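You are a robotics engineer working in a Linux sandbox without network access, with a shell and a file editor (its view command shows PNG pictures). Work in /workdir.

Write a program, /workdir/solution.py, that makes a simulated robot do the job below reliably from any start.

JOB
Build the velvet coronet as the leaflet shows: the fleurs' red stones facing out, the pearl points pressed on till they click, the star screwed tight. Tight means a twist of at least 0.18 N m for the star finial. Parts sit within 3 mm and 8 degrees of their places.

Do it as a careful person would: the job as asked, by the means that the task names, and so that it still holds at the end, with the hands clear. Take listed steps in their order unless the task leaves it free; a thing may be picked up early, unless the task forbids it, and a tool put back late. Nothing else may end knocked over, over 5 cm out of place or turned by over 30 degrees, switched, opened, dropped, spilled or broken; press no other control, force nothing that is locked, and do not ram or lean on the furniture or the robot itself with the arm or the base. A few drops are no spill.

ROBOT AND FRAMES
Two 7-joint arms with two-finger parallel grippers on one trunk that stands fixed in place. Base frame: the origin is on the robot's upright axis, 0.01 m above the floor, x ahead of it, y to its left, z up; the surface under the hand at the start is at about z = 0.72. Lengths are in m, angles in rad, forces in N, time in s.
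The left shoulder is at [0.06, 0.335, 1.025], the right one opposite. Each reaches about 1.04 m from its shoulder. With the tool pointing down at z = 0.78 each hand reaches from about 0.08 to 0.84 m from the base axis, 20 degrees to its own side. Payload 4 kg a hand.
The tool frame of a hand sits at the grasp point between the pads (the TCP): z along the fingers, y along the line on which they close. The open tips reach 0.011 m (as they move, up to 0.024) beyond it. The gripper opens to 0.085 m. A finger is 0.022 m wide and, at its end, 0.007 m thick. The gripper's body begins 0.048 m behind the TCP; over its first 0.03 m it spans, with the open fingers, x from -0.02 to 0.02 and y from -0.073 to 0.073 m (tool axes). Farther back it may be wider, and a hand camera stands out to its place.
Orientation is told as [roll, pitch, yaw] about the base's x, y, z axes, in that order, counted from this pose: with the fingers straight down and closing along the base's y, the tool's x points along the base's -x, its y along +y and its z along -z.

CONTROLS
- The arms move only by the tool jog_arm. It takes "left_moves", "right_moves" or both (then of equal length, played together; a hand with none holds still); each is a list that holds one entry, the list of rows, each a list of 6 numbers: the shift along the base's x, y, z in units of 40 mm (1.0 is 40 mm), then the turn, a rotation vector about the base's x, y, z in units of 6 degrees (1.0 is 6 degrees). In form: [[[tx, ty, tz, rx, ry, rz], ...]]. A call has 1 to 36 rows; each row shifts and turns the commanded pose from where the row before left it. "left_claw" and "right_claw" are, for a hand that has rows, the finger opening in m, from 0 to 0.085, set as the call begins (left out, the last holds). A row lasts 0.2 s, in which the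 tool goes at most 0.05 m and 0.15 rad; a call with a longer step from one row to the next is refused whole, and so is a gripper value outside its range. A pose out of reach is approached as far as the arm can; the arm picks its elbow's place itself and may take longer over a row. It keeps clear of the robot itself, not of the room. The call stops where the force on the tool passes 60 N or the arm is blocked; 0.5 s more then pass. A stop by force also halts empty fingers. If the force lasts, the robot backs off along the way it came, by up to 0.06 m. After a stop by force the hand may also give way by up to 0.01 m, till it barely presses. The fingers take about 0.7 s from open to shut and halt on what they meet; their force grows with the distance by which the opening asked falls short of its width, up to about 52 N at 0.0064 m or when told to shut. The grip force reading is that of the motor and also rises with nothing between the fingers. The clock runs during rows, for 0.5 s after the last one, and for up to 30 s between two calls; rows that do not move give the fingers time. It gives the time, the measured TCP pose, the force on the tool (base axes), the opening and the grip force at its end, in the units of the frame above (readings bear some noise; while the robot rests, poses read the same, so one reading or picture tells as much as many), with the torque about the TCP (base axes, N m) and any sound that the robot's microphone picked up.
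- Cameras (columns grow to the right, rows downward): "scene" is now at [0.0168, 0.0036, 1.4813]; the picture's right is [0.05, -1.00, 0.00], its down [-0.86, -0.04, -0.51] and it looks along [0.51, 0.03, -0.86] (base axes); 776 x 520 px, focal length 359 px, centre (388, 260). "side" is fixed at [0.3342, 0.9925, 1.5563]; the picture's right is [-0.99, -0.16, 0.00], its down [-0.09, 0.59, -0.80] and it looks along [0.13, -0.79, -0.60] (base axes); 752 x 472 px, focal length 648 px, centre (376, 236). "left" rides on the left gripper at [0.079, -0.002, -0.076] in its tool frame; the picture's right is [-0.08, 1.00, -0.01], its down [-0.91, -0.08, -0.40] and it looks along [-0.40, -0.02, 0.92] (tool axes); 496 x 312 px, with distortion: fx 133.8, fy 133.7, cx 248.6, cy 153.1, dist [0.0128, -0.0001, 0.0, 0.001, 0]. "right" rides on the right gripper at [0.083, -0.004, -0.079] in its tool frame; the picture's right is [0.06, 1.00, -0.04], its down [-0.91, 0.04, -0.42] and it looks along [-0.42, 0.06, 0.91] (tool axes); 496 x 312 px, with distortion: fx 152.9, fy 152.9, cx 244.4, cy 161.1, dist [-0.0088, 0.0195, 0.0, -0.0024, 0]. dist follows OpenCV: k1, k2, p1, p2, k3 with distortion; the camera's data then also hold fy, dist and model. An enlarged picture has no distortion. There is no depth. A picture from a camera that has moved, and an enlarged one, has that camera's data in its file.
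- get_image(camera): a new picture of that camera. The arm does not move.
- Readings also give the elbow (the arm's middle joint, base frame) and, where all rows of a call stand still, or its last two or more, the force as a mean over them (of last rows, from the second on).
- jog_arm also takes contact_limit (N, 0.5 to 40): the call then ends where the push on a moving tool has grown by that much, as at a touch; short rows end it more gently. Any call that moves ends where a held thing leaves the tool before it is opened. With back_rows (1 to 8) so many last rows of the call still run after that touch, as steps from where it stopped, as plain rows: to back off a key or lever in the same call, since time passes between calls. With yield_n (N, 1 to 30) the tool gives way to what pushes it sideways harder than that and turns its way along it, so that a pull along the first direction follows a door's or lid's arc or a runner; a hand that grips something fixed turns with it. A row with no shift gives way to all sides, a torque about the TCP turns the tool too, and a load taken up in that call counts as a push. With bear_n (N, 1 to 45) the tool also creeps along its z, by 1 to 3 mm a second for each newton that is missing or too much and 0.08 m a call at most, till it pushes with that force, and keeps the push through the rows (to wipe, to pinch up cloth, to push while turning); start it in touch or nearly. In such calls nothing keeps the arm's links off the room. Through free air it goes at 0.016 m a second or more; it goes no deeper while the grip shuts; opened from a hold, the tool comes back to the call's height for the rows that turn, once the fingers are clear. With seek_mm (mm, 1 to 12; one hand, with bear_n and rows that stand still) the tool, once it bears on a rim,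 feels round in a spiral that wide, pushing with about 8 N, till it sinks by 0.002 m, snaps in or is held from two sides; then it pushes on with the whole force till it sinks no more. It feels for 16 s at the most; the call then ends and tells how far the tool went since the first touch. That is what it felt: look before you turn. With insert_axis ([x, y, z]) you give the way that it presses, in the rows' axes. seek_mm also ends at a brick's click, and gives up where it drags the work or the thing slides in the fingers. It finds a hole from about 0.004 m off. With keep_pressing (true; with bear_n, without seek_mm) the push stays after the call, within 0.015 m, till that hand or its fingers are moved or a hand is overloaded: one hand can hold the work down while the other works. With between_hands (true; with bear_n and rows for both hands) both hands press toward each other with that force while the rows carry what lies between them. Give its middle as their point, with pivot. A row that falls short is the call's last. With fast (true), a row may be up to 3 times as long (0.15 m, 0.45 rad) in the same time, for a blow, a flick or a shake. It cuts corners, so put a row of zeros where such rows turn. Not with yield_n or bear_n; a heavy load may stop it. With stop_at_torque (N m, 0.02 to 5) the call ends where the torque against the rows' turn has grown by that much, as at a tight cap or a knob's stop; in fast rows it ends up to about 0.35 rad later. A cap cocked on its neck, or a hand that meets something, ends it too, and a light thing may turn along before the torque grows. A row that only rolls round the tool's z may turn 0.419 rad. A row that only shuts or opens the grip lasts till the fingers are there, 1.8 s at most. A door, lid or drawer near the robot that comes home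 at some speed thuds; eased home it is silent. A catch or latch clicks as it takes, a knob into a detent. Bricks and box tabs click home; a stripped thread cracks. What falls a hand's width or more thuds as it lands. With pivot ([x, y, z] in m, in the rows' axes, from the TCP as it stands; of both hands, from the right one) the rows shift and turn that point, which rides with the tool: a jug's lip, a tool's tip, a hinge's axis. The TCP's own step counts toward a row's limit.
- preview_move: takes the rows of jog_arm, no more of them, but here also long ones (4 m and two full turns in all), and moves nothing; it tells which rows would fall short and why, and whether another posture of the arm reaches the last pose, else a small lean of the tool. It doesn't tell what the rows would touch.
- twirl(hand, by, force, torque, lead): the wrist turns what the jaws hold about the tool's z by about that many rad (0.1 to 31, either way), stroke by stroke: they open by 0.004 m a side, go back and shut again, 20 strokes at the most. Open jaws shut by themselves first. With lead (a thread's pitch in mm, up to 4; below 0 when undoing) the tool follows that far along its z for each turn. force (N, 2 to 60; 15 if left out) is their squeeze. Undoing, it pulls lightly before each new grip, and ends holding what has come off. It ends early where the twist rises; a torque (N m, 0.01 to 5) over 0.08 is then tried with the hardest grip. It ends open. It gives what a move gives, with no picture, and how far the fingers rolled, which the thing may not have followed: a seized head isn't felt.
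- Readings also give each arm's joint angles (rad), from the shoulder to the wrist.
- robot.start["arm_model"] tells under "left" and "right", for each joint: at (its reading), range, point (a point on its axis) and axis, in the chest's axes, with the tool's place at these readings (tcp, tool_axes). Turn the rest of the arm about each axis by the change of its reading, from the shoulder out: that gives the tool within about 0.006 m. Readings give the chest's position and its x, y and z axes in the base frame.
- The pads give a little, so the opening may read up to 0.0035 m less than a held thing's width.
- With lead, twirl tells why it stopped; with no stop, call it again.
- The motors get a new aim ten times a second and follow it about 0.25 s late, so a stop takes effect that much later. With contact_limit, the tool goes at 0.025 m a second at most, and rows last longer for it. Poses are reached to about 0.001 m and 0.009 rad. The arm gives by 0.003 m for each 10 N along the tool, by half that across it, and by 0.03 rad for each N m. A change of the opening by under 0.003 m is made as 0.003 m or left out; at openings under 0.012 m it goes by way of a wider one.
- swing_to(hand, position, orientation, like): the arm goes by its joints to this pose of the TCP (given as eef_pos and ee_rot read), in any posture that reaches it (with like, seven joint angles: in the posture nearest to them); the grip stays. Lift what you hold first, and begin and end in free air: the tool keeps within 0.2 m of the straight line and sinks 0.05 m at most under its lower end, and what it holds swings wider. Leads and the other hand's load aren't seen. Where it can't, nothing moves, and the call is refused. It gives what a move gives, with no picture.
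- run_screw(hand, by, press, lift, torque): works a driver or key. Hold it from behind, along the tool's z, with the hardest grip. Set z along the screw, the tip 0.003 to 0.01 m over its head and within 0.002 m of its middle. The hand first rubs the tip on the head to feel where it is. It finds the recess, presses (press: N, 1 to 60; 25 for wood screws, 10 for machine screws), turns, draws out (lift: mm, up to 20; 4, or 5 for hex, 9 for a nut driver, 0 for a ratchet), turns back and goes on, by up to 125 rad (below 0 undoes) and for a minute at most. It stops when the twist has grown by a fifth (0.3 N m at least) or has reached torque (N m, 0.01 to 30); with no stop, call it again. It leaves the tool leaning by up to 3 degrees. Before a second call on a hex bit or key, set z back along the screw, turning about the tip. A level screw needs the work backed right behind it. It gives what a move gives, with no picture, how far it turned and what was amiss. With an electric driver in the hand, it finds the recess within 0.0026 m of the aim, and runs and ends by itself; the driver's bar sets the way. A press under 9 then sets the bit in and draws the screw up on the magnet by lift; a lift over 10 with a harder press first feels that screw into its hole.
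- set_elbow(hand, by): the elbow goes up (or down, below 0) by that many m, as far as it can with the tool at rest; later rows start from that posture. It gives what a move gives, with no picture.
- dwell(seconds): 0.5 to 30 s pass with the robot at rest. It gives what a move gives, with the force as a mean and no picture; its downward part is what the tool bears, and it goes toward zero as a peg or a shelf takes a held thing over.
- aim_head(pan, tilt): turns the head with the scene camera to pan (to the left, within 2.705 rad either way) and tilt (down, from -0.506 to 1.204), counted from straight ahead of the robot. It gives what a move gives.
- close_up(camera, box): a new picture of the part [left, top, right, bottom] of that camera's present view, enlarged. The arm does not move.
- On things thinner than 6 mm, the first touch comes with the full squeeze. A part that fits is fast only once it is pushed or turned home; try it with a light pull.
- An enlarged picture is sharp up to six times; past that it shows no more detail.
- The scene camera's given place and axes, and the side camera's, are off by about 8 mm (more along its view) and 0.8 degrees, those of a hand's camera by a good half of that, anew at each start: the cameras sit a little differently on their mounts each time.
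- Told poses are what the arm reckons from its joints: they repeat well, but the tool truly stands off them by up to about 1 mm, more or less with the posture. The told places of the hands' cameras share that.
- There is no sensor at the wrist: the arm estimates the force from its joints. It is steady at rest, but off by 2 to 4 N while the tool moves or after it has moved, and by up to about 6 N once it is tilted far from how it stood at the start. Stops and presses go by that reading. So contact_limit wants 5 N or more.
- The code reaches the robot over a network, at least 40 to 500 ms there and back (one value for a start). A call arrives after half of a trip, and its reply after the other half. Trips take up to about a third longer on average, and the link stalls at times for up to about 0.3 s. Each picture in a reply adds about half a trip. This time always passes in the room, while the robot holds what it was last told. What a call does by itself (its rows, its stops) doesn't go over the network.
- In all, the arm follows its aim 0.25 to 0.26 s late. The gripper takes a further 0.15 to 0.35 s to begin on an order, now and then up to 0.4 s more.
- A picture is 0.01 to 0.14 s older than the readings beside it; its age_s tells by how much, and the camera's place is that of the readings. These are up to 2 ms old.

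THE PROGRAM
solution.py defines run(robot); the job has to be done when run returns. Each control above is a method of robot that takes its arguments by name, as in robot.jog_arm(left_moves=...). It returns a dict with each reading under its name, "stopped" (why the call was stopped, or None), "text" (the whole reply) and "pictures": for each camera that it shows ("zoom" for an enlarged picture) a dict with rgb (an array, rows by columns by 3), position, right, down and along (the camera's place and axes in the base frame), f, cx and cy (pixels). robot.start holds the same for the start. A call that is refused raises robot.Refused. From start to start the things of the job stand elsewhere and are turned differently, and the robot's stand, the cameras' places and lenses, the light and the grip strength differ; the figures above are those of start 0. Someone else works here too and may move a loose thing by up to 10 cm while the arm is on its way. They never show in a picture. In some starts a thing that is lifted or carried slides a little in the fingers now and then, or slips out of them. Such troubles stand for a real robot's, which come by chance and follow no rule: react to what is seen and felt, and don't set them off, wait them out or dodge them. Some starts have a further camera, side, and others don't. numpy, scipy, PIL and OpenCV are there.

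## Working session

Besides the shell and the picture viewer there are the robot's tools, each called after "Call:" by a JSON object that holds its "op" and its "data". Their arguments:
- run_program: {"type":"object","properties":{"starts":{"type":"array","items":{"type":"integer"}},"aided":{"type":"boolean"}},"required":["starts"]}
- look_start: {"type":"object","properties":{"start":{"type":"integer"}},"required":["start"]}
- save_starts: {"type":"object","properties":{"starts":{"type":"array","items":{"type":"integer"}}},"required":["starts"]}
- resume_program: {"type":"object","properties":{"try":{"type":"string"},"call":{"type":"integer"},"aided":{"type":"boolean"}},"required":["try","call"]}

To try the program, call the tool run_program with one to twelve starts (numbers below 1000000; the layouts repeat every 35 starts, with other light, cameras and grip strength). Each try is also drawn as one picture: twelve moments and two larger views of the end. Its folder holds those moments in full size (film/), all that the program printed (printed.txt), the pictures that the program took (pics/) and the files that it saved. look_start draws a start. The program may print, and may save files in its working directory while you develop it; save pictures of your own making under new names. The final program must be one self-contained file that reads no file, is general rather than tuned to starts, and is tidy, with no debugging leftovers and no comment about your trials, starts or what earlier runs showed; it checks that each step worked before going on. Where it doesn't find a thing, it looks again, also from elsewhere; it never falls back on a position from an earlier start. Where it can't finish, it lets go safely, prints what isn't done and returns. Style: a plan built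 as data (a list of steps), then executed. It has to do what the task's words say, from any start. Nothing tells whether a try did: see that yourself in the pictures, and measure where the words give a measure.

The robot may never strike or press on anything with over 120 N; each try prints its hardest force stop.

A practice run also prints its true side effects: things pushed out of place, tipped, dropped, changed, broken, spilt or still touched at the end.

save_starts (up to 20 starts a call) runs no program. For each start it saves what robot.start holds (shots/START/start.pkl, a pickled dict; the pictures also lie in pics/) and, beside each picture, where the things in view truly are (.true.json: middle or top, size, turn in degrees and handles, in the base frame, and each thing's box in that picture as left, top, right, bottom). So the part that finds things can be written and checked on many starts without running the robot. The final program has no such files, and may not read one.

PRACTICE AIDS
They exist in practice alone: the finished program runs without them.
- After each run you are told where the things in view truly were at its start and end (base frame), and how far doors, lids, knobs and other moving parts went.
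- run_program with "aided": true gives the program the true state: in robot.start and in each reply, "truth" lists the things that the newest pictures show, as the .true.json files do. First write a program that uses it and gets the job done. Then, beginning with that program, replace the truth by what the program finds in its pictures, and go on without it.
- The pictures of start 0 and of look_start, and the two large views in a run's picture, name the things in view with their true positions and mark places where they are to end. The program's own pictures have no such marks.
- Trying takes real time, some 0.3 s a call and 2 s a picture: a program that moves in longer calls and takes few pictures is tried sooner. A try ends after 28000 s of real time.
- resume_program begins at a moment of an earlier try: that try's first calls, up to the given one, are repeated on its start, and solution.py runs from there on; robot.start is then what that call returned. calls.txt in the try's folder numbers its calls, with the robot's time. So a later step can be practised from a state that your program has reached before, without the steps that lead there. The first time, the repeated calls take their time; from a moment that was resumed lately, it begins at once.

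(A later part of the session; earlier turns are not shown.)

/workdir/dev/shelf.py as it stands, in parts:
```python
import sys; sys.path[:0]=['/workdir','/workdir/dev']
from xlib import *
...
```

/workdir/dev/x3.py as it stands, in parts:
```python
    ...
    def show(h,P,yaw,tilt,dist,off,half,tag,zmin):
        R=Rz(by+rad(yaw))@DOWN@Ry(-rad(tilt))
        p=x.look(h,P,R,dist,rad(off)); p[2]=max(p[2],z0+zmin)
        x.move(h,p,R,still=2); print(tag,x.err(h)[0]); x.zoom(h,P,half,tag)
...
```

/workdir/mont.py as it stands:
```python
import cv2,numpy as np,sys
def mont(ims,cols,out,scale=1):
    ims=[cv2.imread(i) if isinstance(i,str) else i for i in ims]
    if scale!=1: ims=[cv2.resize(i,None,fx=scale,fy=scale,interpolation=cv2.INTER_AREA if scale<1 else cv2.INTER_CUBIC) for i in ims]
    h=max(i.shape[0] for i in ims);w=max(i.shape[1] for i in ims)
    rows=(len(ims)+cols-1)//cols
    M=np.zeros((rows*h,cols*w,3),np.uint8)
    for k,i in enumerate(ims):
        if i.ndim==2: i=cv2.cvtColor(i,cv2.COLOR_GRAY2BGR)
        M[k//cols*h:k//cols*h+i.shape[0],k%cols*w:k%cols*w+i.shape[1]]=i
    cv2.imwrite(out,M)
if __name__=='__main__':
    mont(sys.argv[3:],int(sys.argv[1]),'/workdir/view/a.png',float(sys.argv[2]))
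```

View /workdir/view/b.png

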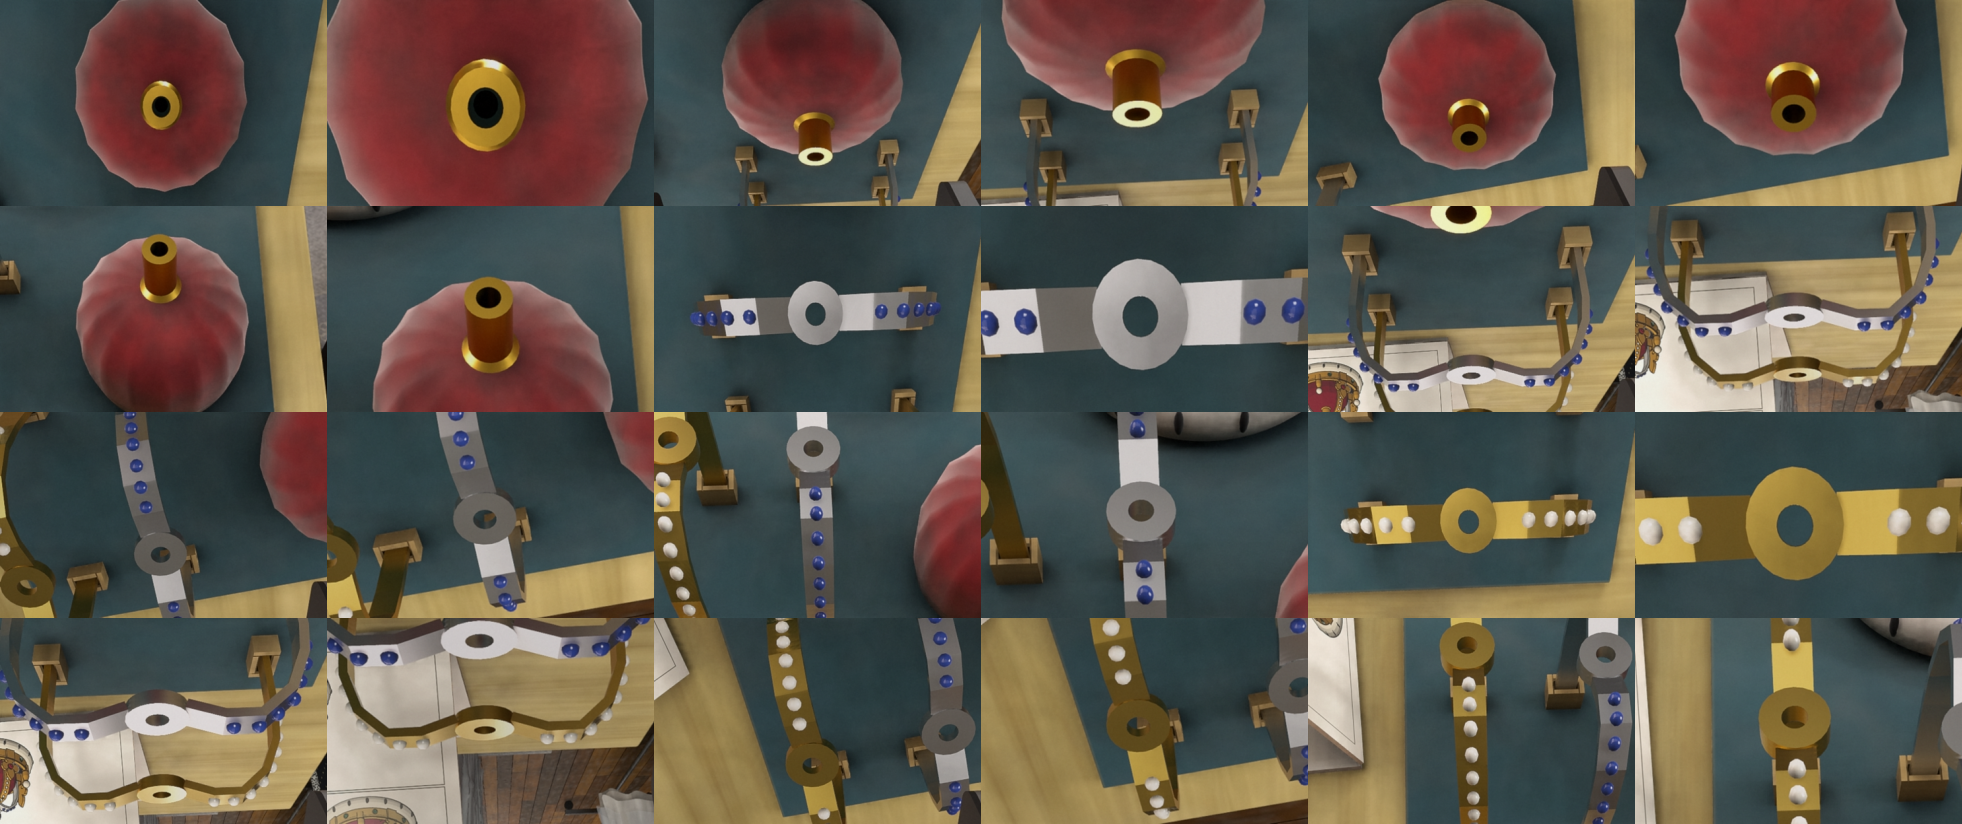

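View /workdir/view/a.png

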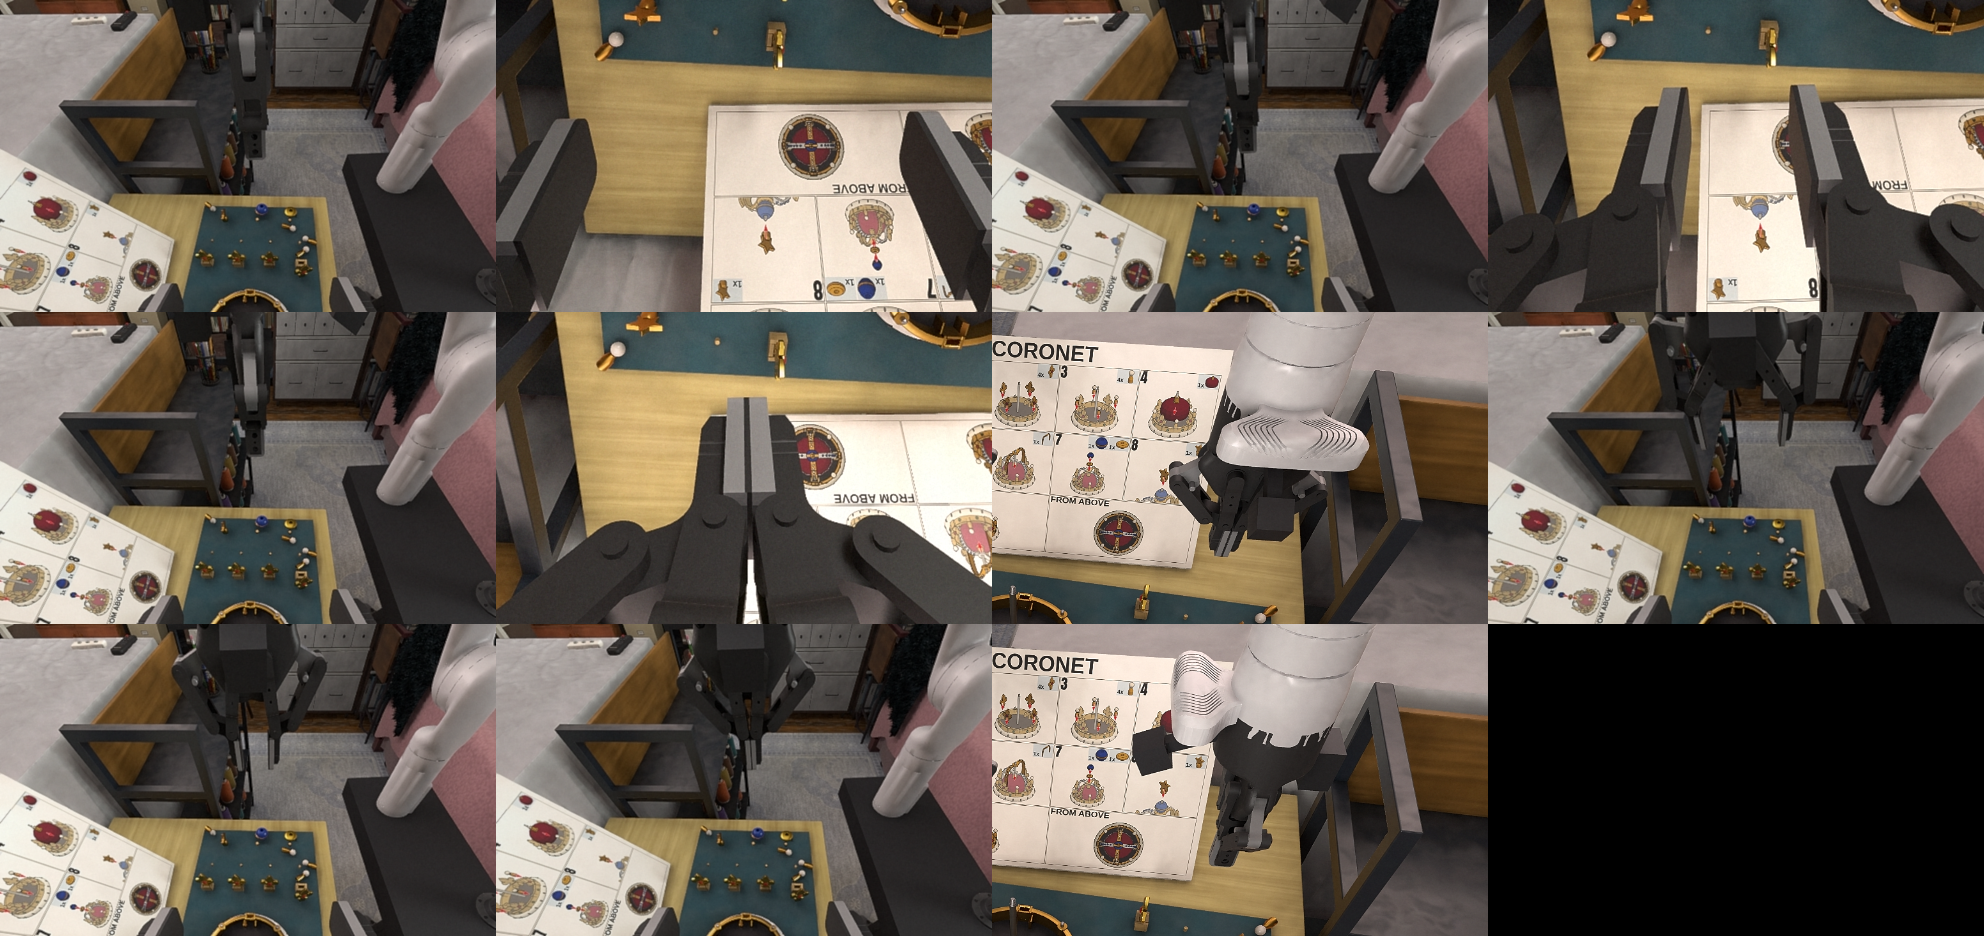

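```bash
cd /workdir; mkdir -p src; cat > src/a_geom.py <<'E'
"""Builds the velvet coronet with two arms.

Things are found by fitting the outlines of small solid models to enlarged
pictures. Poses are 4 x 4 matrices in metres. The board's frame has its origin
under the post, x to the robot's right and y away from it.
"""
import itertools
from dataclasses import dataclass, field
from functools import cached_property

import cv2
import numpy as np
from scipy import ndimage
from scipy.spatial import ConvexHull
from scipy.spatial.transform import Rotation

MM = 0.001
DEG = np.pi / 180
HANDS = ("left", "right")
OTHER = {"left": "right", "right": "left"}
SIDE = {"left": 1, "right": -1}


class Trouble(Exception):
    """A step has not worked this time."""


# ---------------------------------------------------------------- poses

def pose(position=(0, 0, 0), rotation=None):
    result = np.eye(4)
    result[:3, 3] = position
    if rotation is not None:
        result[:3, :3] = rotation
    return result


def shift(x=0.0, y=0.0, z=0.0):
    return pose((x, y, z))


def turn(x=0.0, y=0.0, z=0.0):
    return nudge((0, 0, 0, x, y, z))


def nudge(six):
    """The pose of a shift and a rotation vector."""
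    return pose(six[:3], cv2.Rodrigues(np.array(six[3:6], float))[0])


def inverse(frame):
    return np.linalg.inv(frame)


def apply(frame, points):
    return np.asarray(points) @ frame[:3, :3].T + frame[:3, 3]


def difference(start, goal):
    """Shift and rotation vector, in the base's axes, from start to goal."""
    spin = Rotation.from_matrix(goal[:3, :3] @ start[:3, :3].T).as_rotvec()
    return np.r_[goal[:3, 3] - start[:3, 3], spin]


def moved(frame, six):
    """The frame, shifted, and turned about its own origin, in the base's axes."""
    return pose(frame[:3, 3] + six[:3], nudge(six)[:3, :3] @ frame[:3, :3])


def length(vectors):
    return np.linalg.norm(vectors, axis=-1)


def unit(vectors):
    return vectors / (length(vectors)[..., None] + 1e-12)


def ramp(value, zero, one):
    return np.clip((value - zero) / (one - zero), 0, 1)


DOWN = turn(y=np.pi)
E
cat > src/b_vision.py <<'E'


# ---------------------------------------------------------------- solids and outlines

class Solid:
    """A convex piece of a model. A model is a list of these."""

    def __init__(self, points, paint):
        self.points = np.asarray(points, float)
        self.paint = paint
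        self.centre = (self.points.min(0) + self.points.max(0)) / 2
        self.radius = length(self.points - self.centre).max()

    @cached_property
    def planes(self):
        return np.unique(ConvexHull(self.points).equations.round(7), axis=0)

    def entry(self, eye, rays):
        """How far each unit ray from the eye goes before it enters the solid."""
        result = np.full(len(rays), np.inf)
        towards = self.centre - eye
        near = np.flatnonzero(towards @ towards - (rays @ towards) ** 2 < self.radius ** 2)
        if len(near):
            slope = rays[near] @ self.planes[:, :3].T + 1e-12
            depth = -(self.planes[:, :3] @ eye + self.planes[:, 3]) / slope
            enter = np.where(slope < 0, depth, -np.inf).max(1)
            leave = np.where(slope > 0, depth, np.inf).min(1)
            result[near] = np.where((enter < leave) & (enter > 0), enter, np.inf)
        return result

    def rim(self, eye, step):
        """Even steps round the silhouette: the two corners of each and the share between them."""
        rays = self.points - eye
        ahead = unit(self.centre - eye)
        right = unit(np.cross(ahead, (0.36, 0.48, 0.8)))
        flat = rays @ np.c_[right, np.cross(ahead, right)] / (rays @ ahead)[:, None]
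        flat *= length(self.centre - eye) / step
        first = cv2.convexHull(flat.astype(np.float32), returnPoints=False)[:, 0]
        second = np.roll(first, -1)
        sides = length(flat[second] - flat[first]) + 1e-9
        ends = np.cumsum(sides)
        count = max(int(ends[-1]), 6)
        along = (np.arange(count) + 0.5) * ends[-1] / count
        side = np.searchsorted(ends, along)
        return first[side], second[side], 1 - (ends[side] - along) / sides[side]


@dataclass
class Outline:
    """Points on the visible edges of a model, with their directions and the paint inside."""
    points: np.ndarray
    tangents: np.ndarray
    paints: np.ndarray

    def part(self, keep):
        return Outline(self.points[keep], self.tangents[keep], self.paints[keep])


def outline(model, eye, step):
    """The edges between different paints, seen from an eye in the model's frame."""
    points, tangents, owners = [], [], []
    for index, solid in enumerate(model):
        first, second, share = solid.rim(eye, step)
        side = solid.points[second] - solid.points[first]
        points.append(solid.points[first] + side * share[:, None])
        tangents.append(unit(side))
        owners.append(np.full(len(share), index))
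    points, tangents, owners = map(np.concatenate, (points, tangents, owners))
    paints = np.array([solid.paint for solid in model])[owners]
    beside = points + 0.15 * MM * unit(np.cross(tangents, points - eye))
    rays, depth = unit(beside - eye), length(beside - eye)
    seen = np.ones(len(points), bool)
    for index, solid in enumerate(model):
        test = np.flatnonzero(seen & (owners != index))
        limit = np.where(paints[test] == solid.paint, np.inf, depth[test])
        seen[test] = solid.entry(eye, rays[test]) >= limit
    return Outline(points, tangents, paints).part(seen)


# ---------------------------------------------------------------- pictures

def likeness(paint, rgb):
    """How well colours match a paint, from 0 to 1."""
    r, g, b = np.moveaxis(np.asarray(rgb, np.float32) + 6, -1, 0)
    low, high = np.minimum(np.minimum(r, g), b), np.maximum(np.maximum(r, g), b)
    if paint in ("gold", "wood"):
        return np.maximum(ramp(np.minimum(r, 1.3 * g) / b, 1.05, 1.6), 0.6 * ramp(np.minimum(r, g), 235, 255))
    if paint == "white":
        return ramp(low / high, 0.55, 0.72) * ramp(low, 50, 100)
    if paint == "steel":
        return ramp(low / high, 0.5, 0.75)
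    if paint == "blue":
        return ramp(b / np.maximum(r, g), 1.25, 1.6)
    if paint == "red":
        return ramp(r / g, 1.7, 2.4) * ramp(b / g, 0.45, 0.7)
    if paint == "velvet":
        return ramp(r / g, 1.0, 1.3) * ramp(b / g, 0.7, 0.85)
    if paint == "felt":
        return ramp(np.minimum(g, 1.15 * b) / r, 1.1, 1.25) * ramp(b / g, 1.6, 1.4)
    return np.ones(r.shape, np.float32)


def contrast(change, level):
    """Strength of a colour change; a change of hue counts more than one of shade."""
    relative = change / (level + 0.5 * level.mean(-1, keepdims=True) + 20)
    return 2 * relative - relative.mean(-1, keepdims=True)


class View:
    """A picture with its camera's pose, and the solids (in the base frame) that may hide things."""

    def __init__(self, picture, correction=np.eye(4), blinds=()):
        self.rgb = np.asarray(picture["rgb"], np.float32)
        self.f = picture["f"]
        self.middle = np.array([picture["cx"], picture["cy"]]) - 0.5
        axes = np.array([picture["right"], picture["down"], picture["along"]]).T
        self.told = pose(picture["position"], Rotation.from_matrix(axes).as_matrix())
        self.pose = self.told @ correction
        self.blinds = list(blinds)

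    def pixels(self, local):
        return local[..., :2] / np.maximum(local[..., 2:], 1e-3) * self.f + self.middle

    def project(self, points):
        return self.pixels(apply(inverse(self.pose), points))

    def on_level(self, pixels, z):
        """The points at height z that these pixels show."""
        flat = (np.atleast_2d(pixels) - self.middle) / self.f
        rays = np.c_[flat, np.ones(len(flat))] @ self.pose[:3, :3].T
        return self.pose[:3, 3] + rays * ((z - self.pose[2, 3]) / rays[:, 2:])

    def grain(self, point):
        """The size of a pixel at a point."""
        return length(point - self.pose[:3, 3]) / self.f

    def sample(self, pixels):
        return cv2.remap(self.rgb, pixels.astype(np.float32), None, cv2.INTER_LINEAR,
                         borderMode=cv2.BORDER_REPLICATE)

    def shows(self, points):
        pixels = self.project(points)
        seen = np.all((pixels > 2) & (pixels < np.array(self.rgb.shape[1::-1]) - 3), axis=1)
        eye = self.pose[:3, 3]
        rays, depth = unit(points - eye), length(points - eye)
        for solid in self.blinds:
            seen &= solid.entry(eye, rays) > depth
        return seen


class Edges:
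    """The edges that a picture shows along the normals of a model's outline."""

    def __init__(self, model, view, local, reach, spacing=3.0):
        eye = inverse(local)[:3, 3]
        centre = np.mean([solid.centre for solid in model], axis=0)
        self.view = view
        self.grain = length(eye - centre) / view.f
        whole = outline(model, eye, spacing * self.grain)
        self.line = whole.part(view.shows(apply(view.pose @ local, whole.points)))
        self.share = len(self.line.points) / max(len(whole.points), 1)
        self.origin = view.pixels(apply(local, self.line.points))
        along = unit(view.pixels(apply(local, self.line.points + 1e-5 * self.line.tangents)) - self.origin)
        self.normal = along[:, ::-1] * (1, -1)
        span = int(min(reach / self.grain, 60)) + 6
        steps = np.arange(-span, span + 1.0)
        self.offset = np.zeros((len(along), len(steps) - 6))
        self.quality = self.offset.copy()
        if len(along):
            self.scan(steps, along)

    def scan(self, steps, along):
        lines = self.origin[:, None] + steps[:, None] * self.normal[:, None]
        before, on, after = (self.view.sample(lines + side * along[:, None]) for side in (-1, 0, 1))
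        profile = ndimage.gaussian_filter1d((before + on + after) / 3, 0.6, axis=1)
        change = np.gradient(profile, axis=1) * 2
        steep = length(change)
        inner, peak, outer = steep[:, 2:-4], steep[:, 3:-3], steep[:, 4:-2]
        crest = (peak > inner) & (peak >= outer)
        self.offset = steps[3:-3] + np.where(crest, (outer - inner) / (4 * peak - 2 * inner - 2 * outer + 1e-6), 0)
        strength = length(contrast(change, profile))[:, 3:-3]
        square = peak ** 2 / (peak ** 2 + 3 * length(after - before)[:, 3:-3] ** 2 + 1e-6)
        match = np.ones_like(peak)
        for paint in np.unique(self.line.paints):
            rows = self.line.paints == paint
            like = likeness(paint, profile[rows])
            match[rows] = (0.15 + 0.85 * like[:, :-6]) * (1 - 0.45 * like[:, 6:])
        self.quality = crest * square * match * strength ** 2 / (strength ** 2 + 0.12 ** 2)

    def travel(self, local):
        """How far the outline's points go along their normals with the model at another pose."""
        return ((self.view.pixels(apply(local, self.line.points)) - self.origin) * self.normal).sum(1)

    def pull(self, travel, blur):
        """For each point, the way to the edges near it, and how much that counts."""
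        gap = self.offset - travel[:, None]
        weight = self.quality ** 2 * np.exp(-0.5 * (gap / blur) ** 2)
        total = weight.sum(1)
        return (weight * gap).sum(1) / (total + 1e-9), total / (total + 0.1)

    def support(self, local, blur=1.2):
        gap = self.offset - self.travel(local)[:, None]
        return (self.quality * np.exp(-0.5 * (gap / max(blur, 0.35 * MM / self.grain)) ** 2)).max(1)


@dataclass
class Fit:
    values: np.ndarray
    spread: np.ndarray
    scores: list
    shares: list

    @property
    def score(self):
        return np.dot(self.scores, self.shares) / (np.sum(self.shares) + 1e-9)


def fit(terms, doubt, reach, start=None, spacing=3.0):
    """Finds the values that lay outlines on the edges in pictures.

    A term is a model, a view and a function from the values to the model's pose
    in that camera. doubt is how far each value may be from zero, and reach how
    far the outlines may be off at first.
    """
    doubt = np.asarray(doubt, float)
    values = np.zeros(len(doubt)) if start is None else np.array(start, float)
    probes = np.eye(len(doubt)) * 1e-5
    rounds = max(2, int(np.log2(reach / (0.25 * MM))) + 1)
    for width in reach * 0.5 ** np.arange(rounds):
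        linear = []
        for model, view, place in terms:
            edges = Edges(model, view, place(values), 1.3 * width, spacing)
            linear.append((edges, np.stack([edges.travel(place(values + probe)) for probe in probes], 1) / 1e-5))
        step = np.zeros(len(doubt))
        for share in np.geomspace(0.6, 0.3, 6):
            stiffness, force = np.diag(doubt ** -2), -(values + step) / doubt ** 2
            for edges, slopes in linear:
                blur = max(share * width / edges.grain, 1.0)
                gap, weight = edges.pull(slopes @ step, blur)
                weighted = slopes.T * weight / (1 + 0.1 * blur ** 2)
                stiffness += weighted @ slopes
                force += weighted @ gap
            step += np.linalg.solve(stiffness, force)
        values += step
    supports = [edges.support(place(values)) for (edges, _), (_, _, place) in zip(linear, terms)]
    return Fit(values, np.sqrt(np.diag(np.linalg.inv(stiffness))),
               [support.sum() / max(len(support), 1) for support in supports],
               [edges.share for edges, _ in linear])
E
cat > dev/devlib.py <<'E'
import sys,glob,json,pickle,time,os
sys.path[:0]=['/workdir','/workdir/dev']
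from mont import mont
for _f in sorted(glob.glob('/workdir/src/[a-y]_*.py')): exec(compile(open(_f).read(),_f,'exec'))
np.set_printoptions(precision=3,suppress=True,linewidth=200)
def loadpic(f):
    p=json.load(open(f[:-4]+'.json')); p['rgb']=cv2.imread(f)[...,::-1]; return p
def zooms(run): return [loadpic(f) for f in sorted(glob.glob(f'/workdir/runs/{run}*/pics/*_zoom.png'),key=lambda f:int(os.path.basename(f).split('_')[0]))]
def draw(model,view,local,up=2,im=None,crop=None):
    e=Edges(model,view,local,.001); s=e.support(local)
    if im is None: im=cv2.resize(view.rgb.astype('u1')[...,::-1],None,fx=up,fy=up,interpolation=cv2.INTER_CUBIC)
    for p,q in zip(e.origin,s):
        c=tuple(int(v) for v in np.round(((p+.5)*up-.5)*16)); cv2.circle(im,c,14,(0,255,0) if q>.25 else (255,0,255),-1,cv2.LINE_AA,4)
    if crop and len(e.origin):
        c=(e.origin.min(0)+e.origin.max(0))/2*up; n=max(int(np.ptp(e.origin,axis=0).max()*up*1.25),40)
        im=cv2.resize(cv2.getRectSubPix(im,(n,n),tuple(c)),(crop,crop),interpolation=cv2.INTER_AREA)
    return im
def rectify(view,frame,xs,ys):
    X,Y=np.meshgrid(xs,ys); P=apply(frame,np.stack([X,Y,X*0],-1))
    return view.sample(view.project(P)).astype('u1')[...,::-1].copy()
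def grid(view,frame,x0,x1,y0,y1,ppm,g=5,gamma=.75):
    xs=np.arange(x0,x1,1/ppm); ys=np.arange(y1,y0,-1/ppm); im=rectify(view,frame,xs*MM,ys*MM)
    im=(255*(im/255)**gamma).astype('u1')
    for x in range(int(np.ceil(x0/g))*g,x1,g):
        u=int(round((x-x0)*ppm)); im[::4,u]=(255,255,255); cv2.putText(im,str(x),(u+1,10),0,.35,(255,255,255))
    for y in range(int(np.floor(y0/g))*g+g,y1+1,g):
        v=int(round((y1-y)*ppm)); im[v,::4]=(255,255,255); cv2.putText(im,str(y),(0,v-1),0,.35,(255,255,255))
    return im
def thing(T,n,i=0): return [t for t in T if t['name']==n][i]
def fitdims(make,dims,free,terms,doubt,x,widths,dd=1.5):
    """joint fit of model dimensions (mm) and pose values"""
    dims=dict(dims); x=np.array(x,float); d0=dict(dims)
    for width in widths:
        m=make(**dims); V=np.concatenate([s.points for s in m])
        dV=[(np.concatenate([s.points for s in make(**{**dims,k:dims[k]+.01})])-V) for k in free]
        off=np.cumsum([0]+[len(s.points) for s in m]); L=[]
        for view,place in terms:
            T=place(x); e=Edges(m,view,T,1.3*width); eye=inverse(T)[:3,3]
            rs=[s.rim(eye,3*e.grain) for s in m]
            a=np.concatenate([r[0]+o for r,o in zip(rs,off)]); b=np.concatenate([r[1]+o for r,o in zip(rs,off)]); t=np.concatenate([r[2] for r in rs])[:,None]
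            from scipy.spatial import cKDTree
            if not len(e.origin): continue
            i=cKDTree(V[a]*(1-t)+V[b]*t).query(e.line.points)[1]; a,b,t=a[i],b[i],t[i]
            J=[e.travel(place(x+p))/1e-5 for p in np.eye(len(x))*1e-5]
            J+=[((view.pixels(apply(T,e.line.points+d[a]*(1-t)+d[b]*t))-e.origin)*e.normal).sum(1)/.01 for d in dV]
            L.append((e,np.stack(J,1)))
        D=np.r_[doubt,[dd]*len(free)]; cur=np.r_[x,[dims[k]-d0[k] for k in free]]; st=np.zeros(len(D))
        for sh in np.geomspace(.6,.3,6):
            H=np.diag(D**-2.); g=-(cur+st)/D**2
            for e,J in L:
                bl=max(sh*width/e.grain,1); gap,w=e.pull(J@st,bl); W=J.T*w/(1+.1*bl**2); H+=W@J; g+=W@gap
            st+=np.linalg.solve(H,g)
        x+=st[:len(x)]
        for k,s in zip(free,st[len(x):]): dims[k]+=s
    sd=np.sqrt(np.diag(np.linalg.inv(H)))[len(x):]
    print(', '.join('%s=%.2f(%.2f)'%(k,dims[k],s) for k,s in zip(free,sd)))
    return dims,x
E
cat > src/c_models.py <<'E'


# ---------------------------------------------------------------- models, in mm at the nominal size

def lathe(profile, paint, sides=32):
    """A convex solid of revolution about z from (radius, height) pairs."""
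    angles = np.arange(sides) * 2 * np.pi / sides
    return Solid([(r * np.cos(a), r * np.sin(a), z) for r, z in profile for a in angles], paint)


def disc(radius, bottom, top, paint):
    return lathe([(radius, bottom), (radius, top)], paint)


def ball(radius, height, paint, sides=24):
    angles = np.linspace(-1.45, 1.45, sides // 2)
    return lathe(zip(radius * np.cos(angles), height + radius * np.sin(angles)), paint, sides)


def block(xs, ys, zs, paint):
    return Solid(list(itertools.product(xs, ys, zs)), paint)


def placed(frame, model):
    return [Solid(apply(frame, solid.points), solid.paint) for solid in model]


def scaled(factor):
    return np.diag([factor, factor, factor, 1.0])


def around(model, count, first=0.0):
    return [solid for i in range(count) for solid in placed(turn(z=first + 2 * np.pi * i / count), model)]


def ring(profile, paint, count=24):
    """A ring with a convex cross-section, as overlapping sectors."""
    sag = np.cos(np.pi / count)
    middle = np.mean([r for r, _ in profile])
    points = [(r * np.cos(a), r * np.sin(a), z)
              for r, z in ((r * 3 / (1 + 2 * sag) if r < middle else r, z) for r, z in profile)
              for a in np.linspace(-np.pi / count, np.pi / count, 4)]
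    return around([Solid(points, paint)], count)
E
cat > dev/m1.py <<'E'
from devlib import *
P=zooms('003')
B=shift(.476,.056,.729)@turn(z=-101*DEG)
mont([grid(View(P[i]),B@shift(z=.032),-90,90,-90,90,4,10) for i in (0,8)]+[grid(View(P[i]),B@shift(y=-.074)@turn(x=np.pi/2),-90,90,-10,70,4,10) for i in (3,10)],2,'view/a.png')
E
python3 dev/m1.py; python3 -c "
import cv2; cv2.imwrite('view/a.png',cv2.imread('view/a.png')[:1040])"
```

```text
(no output)
```

View /workdir/view/a.png

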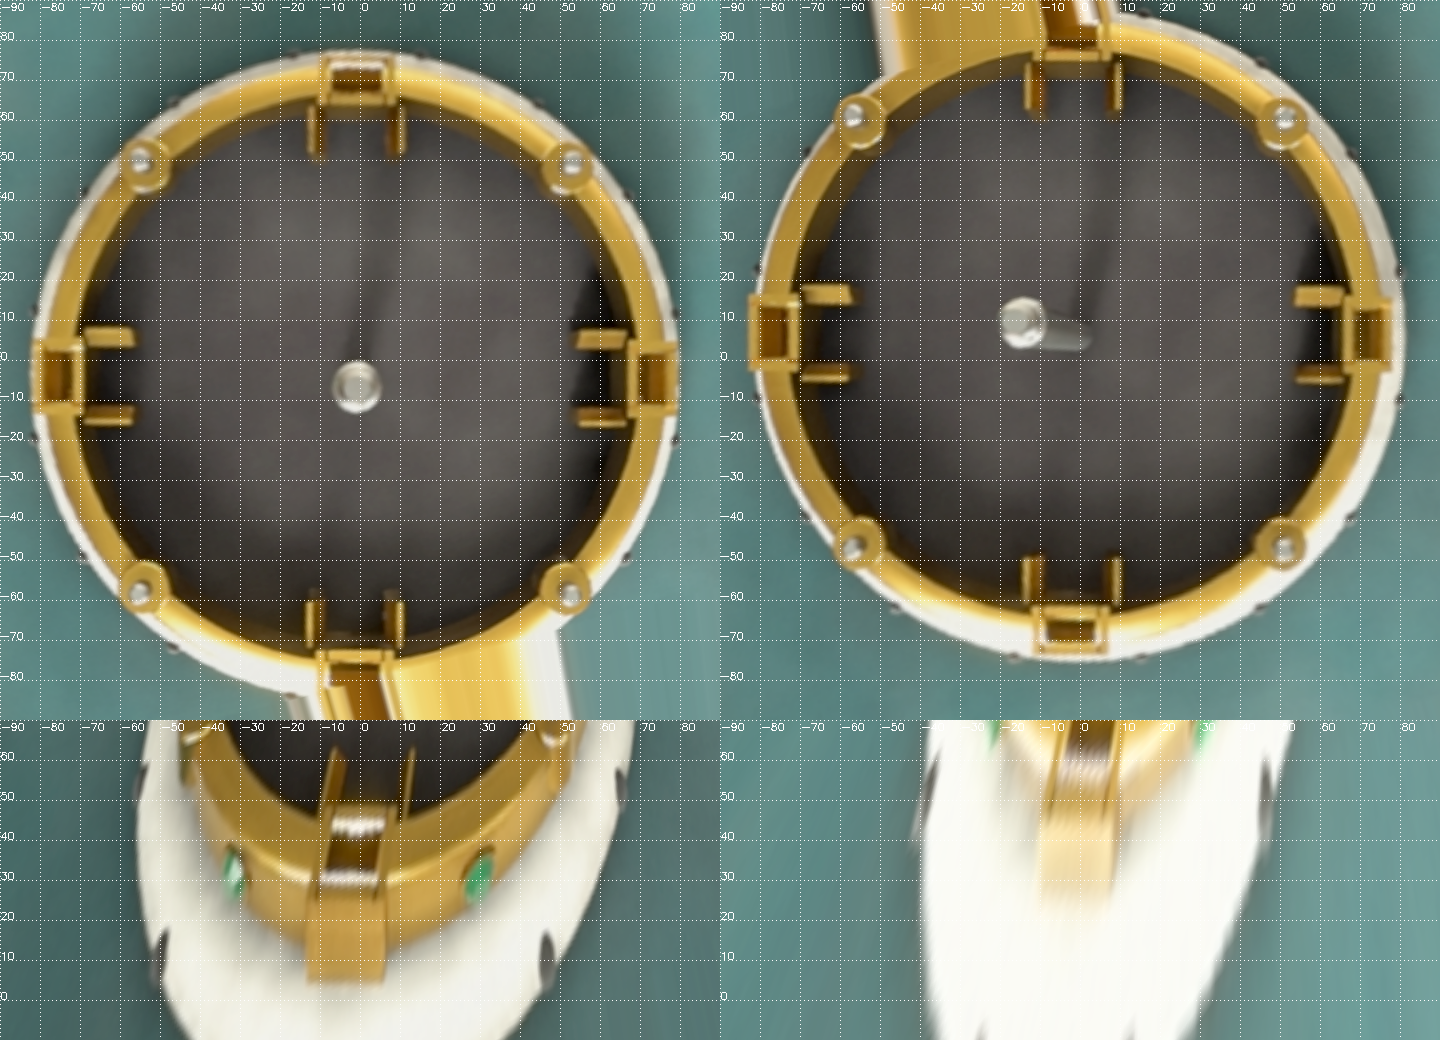

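```bash
cd /workdir; cat > dev/m2.py <<'E'
from devlib import *
def band(ro=77,ri=70.5,top=35,rw=75.5,riw=71,fr=83,fz=7,fh=7,R=74,pr=6,pz=38,pinr=2,pinz=44,so=80,si=68,sw=9.5,sz=36,sb=14,gi=56,gy=9.5,gz=30,postr=3.5,pz1=138,pz2=148,tr=2.8,floor=5,bev=1.5):
    m=ring([(ri,top-4),(ri,top-bev),(ri+bev,top),(ro-bev,top),(ro,top-bev),(ro,top-4)],'gold')
    m+=ring([(riw,floor),(riw,top-3),(rw,top-3),(rw,floor)],'gold')
    m+=ring([(fr-5+5*np.cos(a),fz+fh*np.sin(a)) for a in np.radians([-90,-45,-20,0,20,45,90,130])],'white')
    m+=around([block((si,so),(-sw,sw),(sb,sz),'gold')]+[block((gi,70),(s*gy-.8,s*gy+.8),(floor,gz),'gold') for s in(-1,1)],4)
    m+=around(placed(shift(R),[disc(pr,pz-1.2,pz,'gold'),disc(4.5,14,pz-1,'gold'),lathe([(pinr,pz),(pinr,pinz-1),(pinr-1,pinz)],'steel',16)]),4,np.pi/4)
    m+=[lathe([(postr,floor),(postr,pz1),(tr,pz1+1)],'steel'),lathe([(tr,pz1),(tr,pz2-1),(tr-1,pz2)],'steel')]
    return placed(scaled(MM),m)
import inspect
dims={k:v.default for k,v in inspect.signature(band).parameters.items()}
if __name__=='__main__':
    V0=[View(p) for p in zooms('003')[:13]]; Z4=zooms('004'); Z5=zooms('005')
    groups=[(0,V0),(0,[View(zooms('002')[6])]),(1,[View(p) for p in Z4[:17]]),(1,[View(p) for p in Z5[6:15]]),(1,[View(Z5[0])])]
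    Bs=[shift(.476,.056,.7287)@turn(z=-101*DEG),shift(.483,.073,.748)@turn(z=-95*DEG)@scaled(1.0)]
    def bp(b,x): return Bs[b]@nudge([*x[4*b:4*b+3],0,0,x[4*b+3]])@scaled(1 if b==0 else 654/623+x[8])
    terms=[]
    for g,(b,vs) in enumerate(groups):
        for v in vs: terms.append((v,lambda x,v=v,g=g,b=b:inverse(v.told@nudge(x[9+6*g:15+6*g]))@bp(b,x)))
    doubt=[.001,.001,.0003,.01]*2+[.002]+([.005]*3+[.01]*3)*len(groups)
    t=time.time(); m=band(); f=fit([(m,v,p) for v,p in terms],doubt,.012); print(time.time()-t,f.values*1000,np.array(f.scores))
    doubt[2]=1e-5
    dims,x=fitdims(band,dims,list(dims),terms,doubt,f.values,[.003,.003,.002,.002,.001,.001,.0007])
    print(x*1000); pickle.dump((dims,x),open('dev/band.pkl','wb'))
    m=band(**dims)
    for v,p in terms:
        f=fit([(m,v,lambda y:p(x)@shift(*y))],[.0007]*3,.002); print(f.values*1000,round(f.score,2),end='; ')
    mont([draw(m,*[terms[i][0],terms[i][1](x)])[:624,:992] for i in (0,3,23,25)],2,'view/a.png')
E
python3 dev/m2.py
```

```text
13.45264482498169 [ -1.15   -0.128  -0.98    0.241  -0.108   0.264  -0.554   7.848  -4.547  -1.366   8.414  11.045  27.971   0.138  -3.168  -5.816  -2.605  -5.079  -4.327  17.653  37.776  -3.592   8.591   3.201
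  29.531  18.032  -9.799   0.429  -8.812  -5.329 -33.589   8.037  -5.263 -15.525 -11.515   8.825  -9.389   9.172  15.093] [0.324 0.168 0.256 0.218 0.171 0.214 0.235 0.21  0.219 0.146 0.172 0.155 0.226 0.239 0.198 0.24  0.317 0.174 0.335 0.154 0.18  0.248 0.231 0.201 0.205 0.085 0.137 0.225 0.251 0.384 0.166 0.325 0.157
 0.384 0.191 0.371 0.2   0.182 0.348 0.36  0.254]
ro=74.39(0.04), ri=68.13(0.05), top=38.16(0.08), rw=73.03(0.03), riw=68.26(0.02), fr=84.96(0.02), fz=9.53(0.08), fh=8.68(0.06), R=70.96(0.02), pr=6.06(0.02), pz=40.52(0.11), pinr=2.22(0.03), pinz=48.14(0.12), so=76.69(0.03), si=65.14(0.03), sw=8.97(0.04), sz=39.03(0.09), sb=18.71(0.12), gi=54.37(0.03), gy=9.19(0.02), gz=32.72(0.11), postr=3.73(0.01), pz1=137.85(0.21), pz2=146.45(0.18), tr=2.83(0.05), floor=17.42(0.08), bev=6.63(0.04)
[ -1.107   1.247   0.001  -3.446  -0.049   0.347   0.792   9.288  -3.782  -0.897   1.144   9.279  -0.629  -1.973  -1.728   6.97    4.607 -12.312   5.904   4.249  15.303  -2.257   1.626  -3.643
  -0.167   9.786  -5.632   1.453  -0.598  -2.44   -4.19    3.801  -5.44   -6.366  -1.93   -0.887   2.606  -1.404  -2.673]
[-0.095  0.07  -0.718] 0.55; [-0.1   -0.212  0.161] 0.48; [ 0.124 -0.196  0.377] 0.47; [ 0.205 -0.287  0.412] 0.49; [ 0.027 -0.24  -0.005] 0.49; [-0.134  0.419 -0.161] 0.55; [ 1.181  0.036 -0.653] 0.47; [-0.004  0.126  0.038] 0.52; [-0.313  0.172 -0.439] 0.53; [ 0.237  0.17  -0.226] 0.51; [-0.233 -0.415  0.26 ] 0.47; [ 0.239 -0.011  0.127] 0.49; [-0.283  0.053  0.039] 0.51; [-0.016  0.062 -0.088] 0.49; [ 0.191 -0.109 -0.151] 0.49; [ 0.039  0.316 -0.042] 0.47; [0.21  0.13  0.183] 0.47; [ 0.126  0.275 -0.087] 0.52; [0.035 0.001 0.129] 0.45; [ 0.163  0.334 -0.01 ] 0.51; [-0.234  0.077  0.27 ] 0.52; [0.018 0.066 0.024] 0.56; [0.048 0.094 0.019] 0.53; [0.008 0.018 0.179] 0.49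; [-0.226  0.006 -0.539] 0.44; [ 0.045  0.07  -0.136] 0.4; [-0.062 -0.014 -0.174] 0.52; [-0.44   0.072 -0.901] 0.45; [0.107 0.214 0.159] 0.4; [-0.065  0.088 -0.   ] 0.49; [ 0.076 -0.163 -0.11 ] 0.32; [ 0.068 -0.061 -0.106] 0.56; [-0.072 -0.346 -0.09 ] 0.5; [-0.005 -0.129  0.175] 0.5; [-0.129 -0.253  0.095] 0.55; [-0.152 -0.239  0.018] 0.49; [-0.002 -0.136 -0.143] 0.53; [-0.191 -0.388  0.255] 0.55; [-0.207 -0.147 -0.079] 0.57; [-0.033 -0.201  0.002] 0.57; [-0.008  0.035 -0.027] 0.49; 
```

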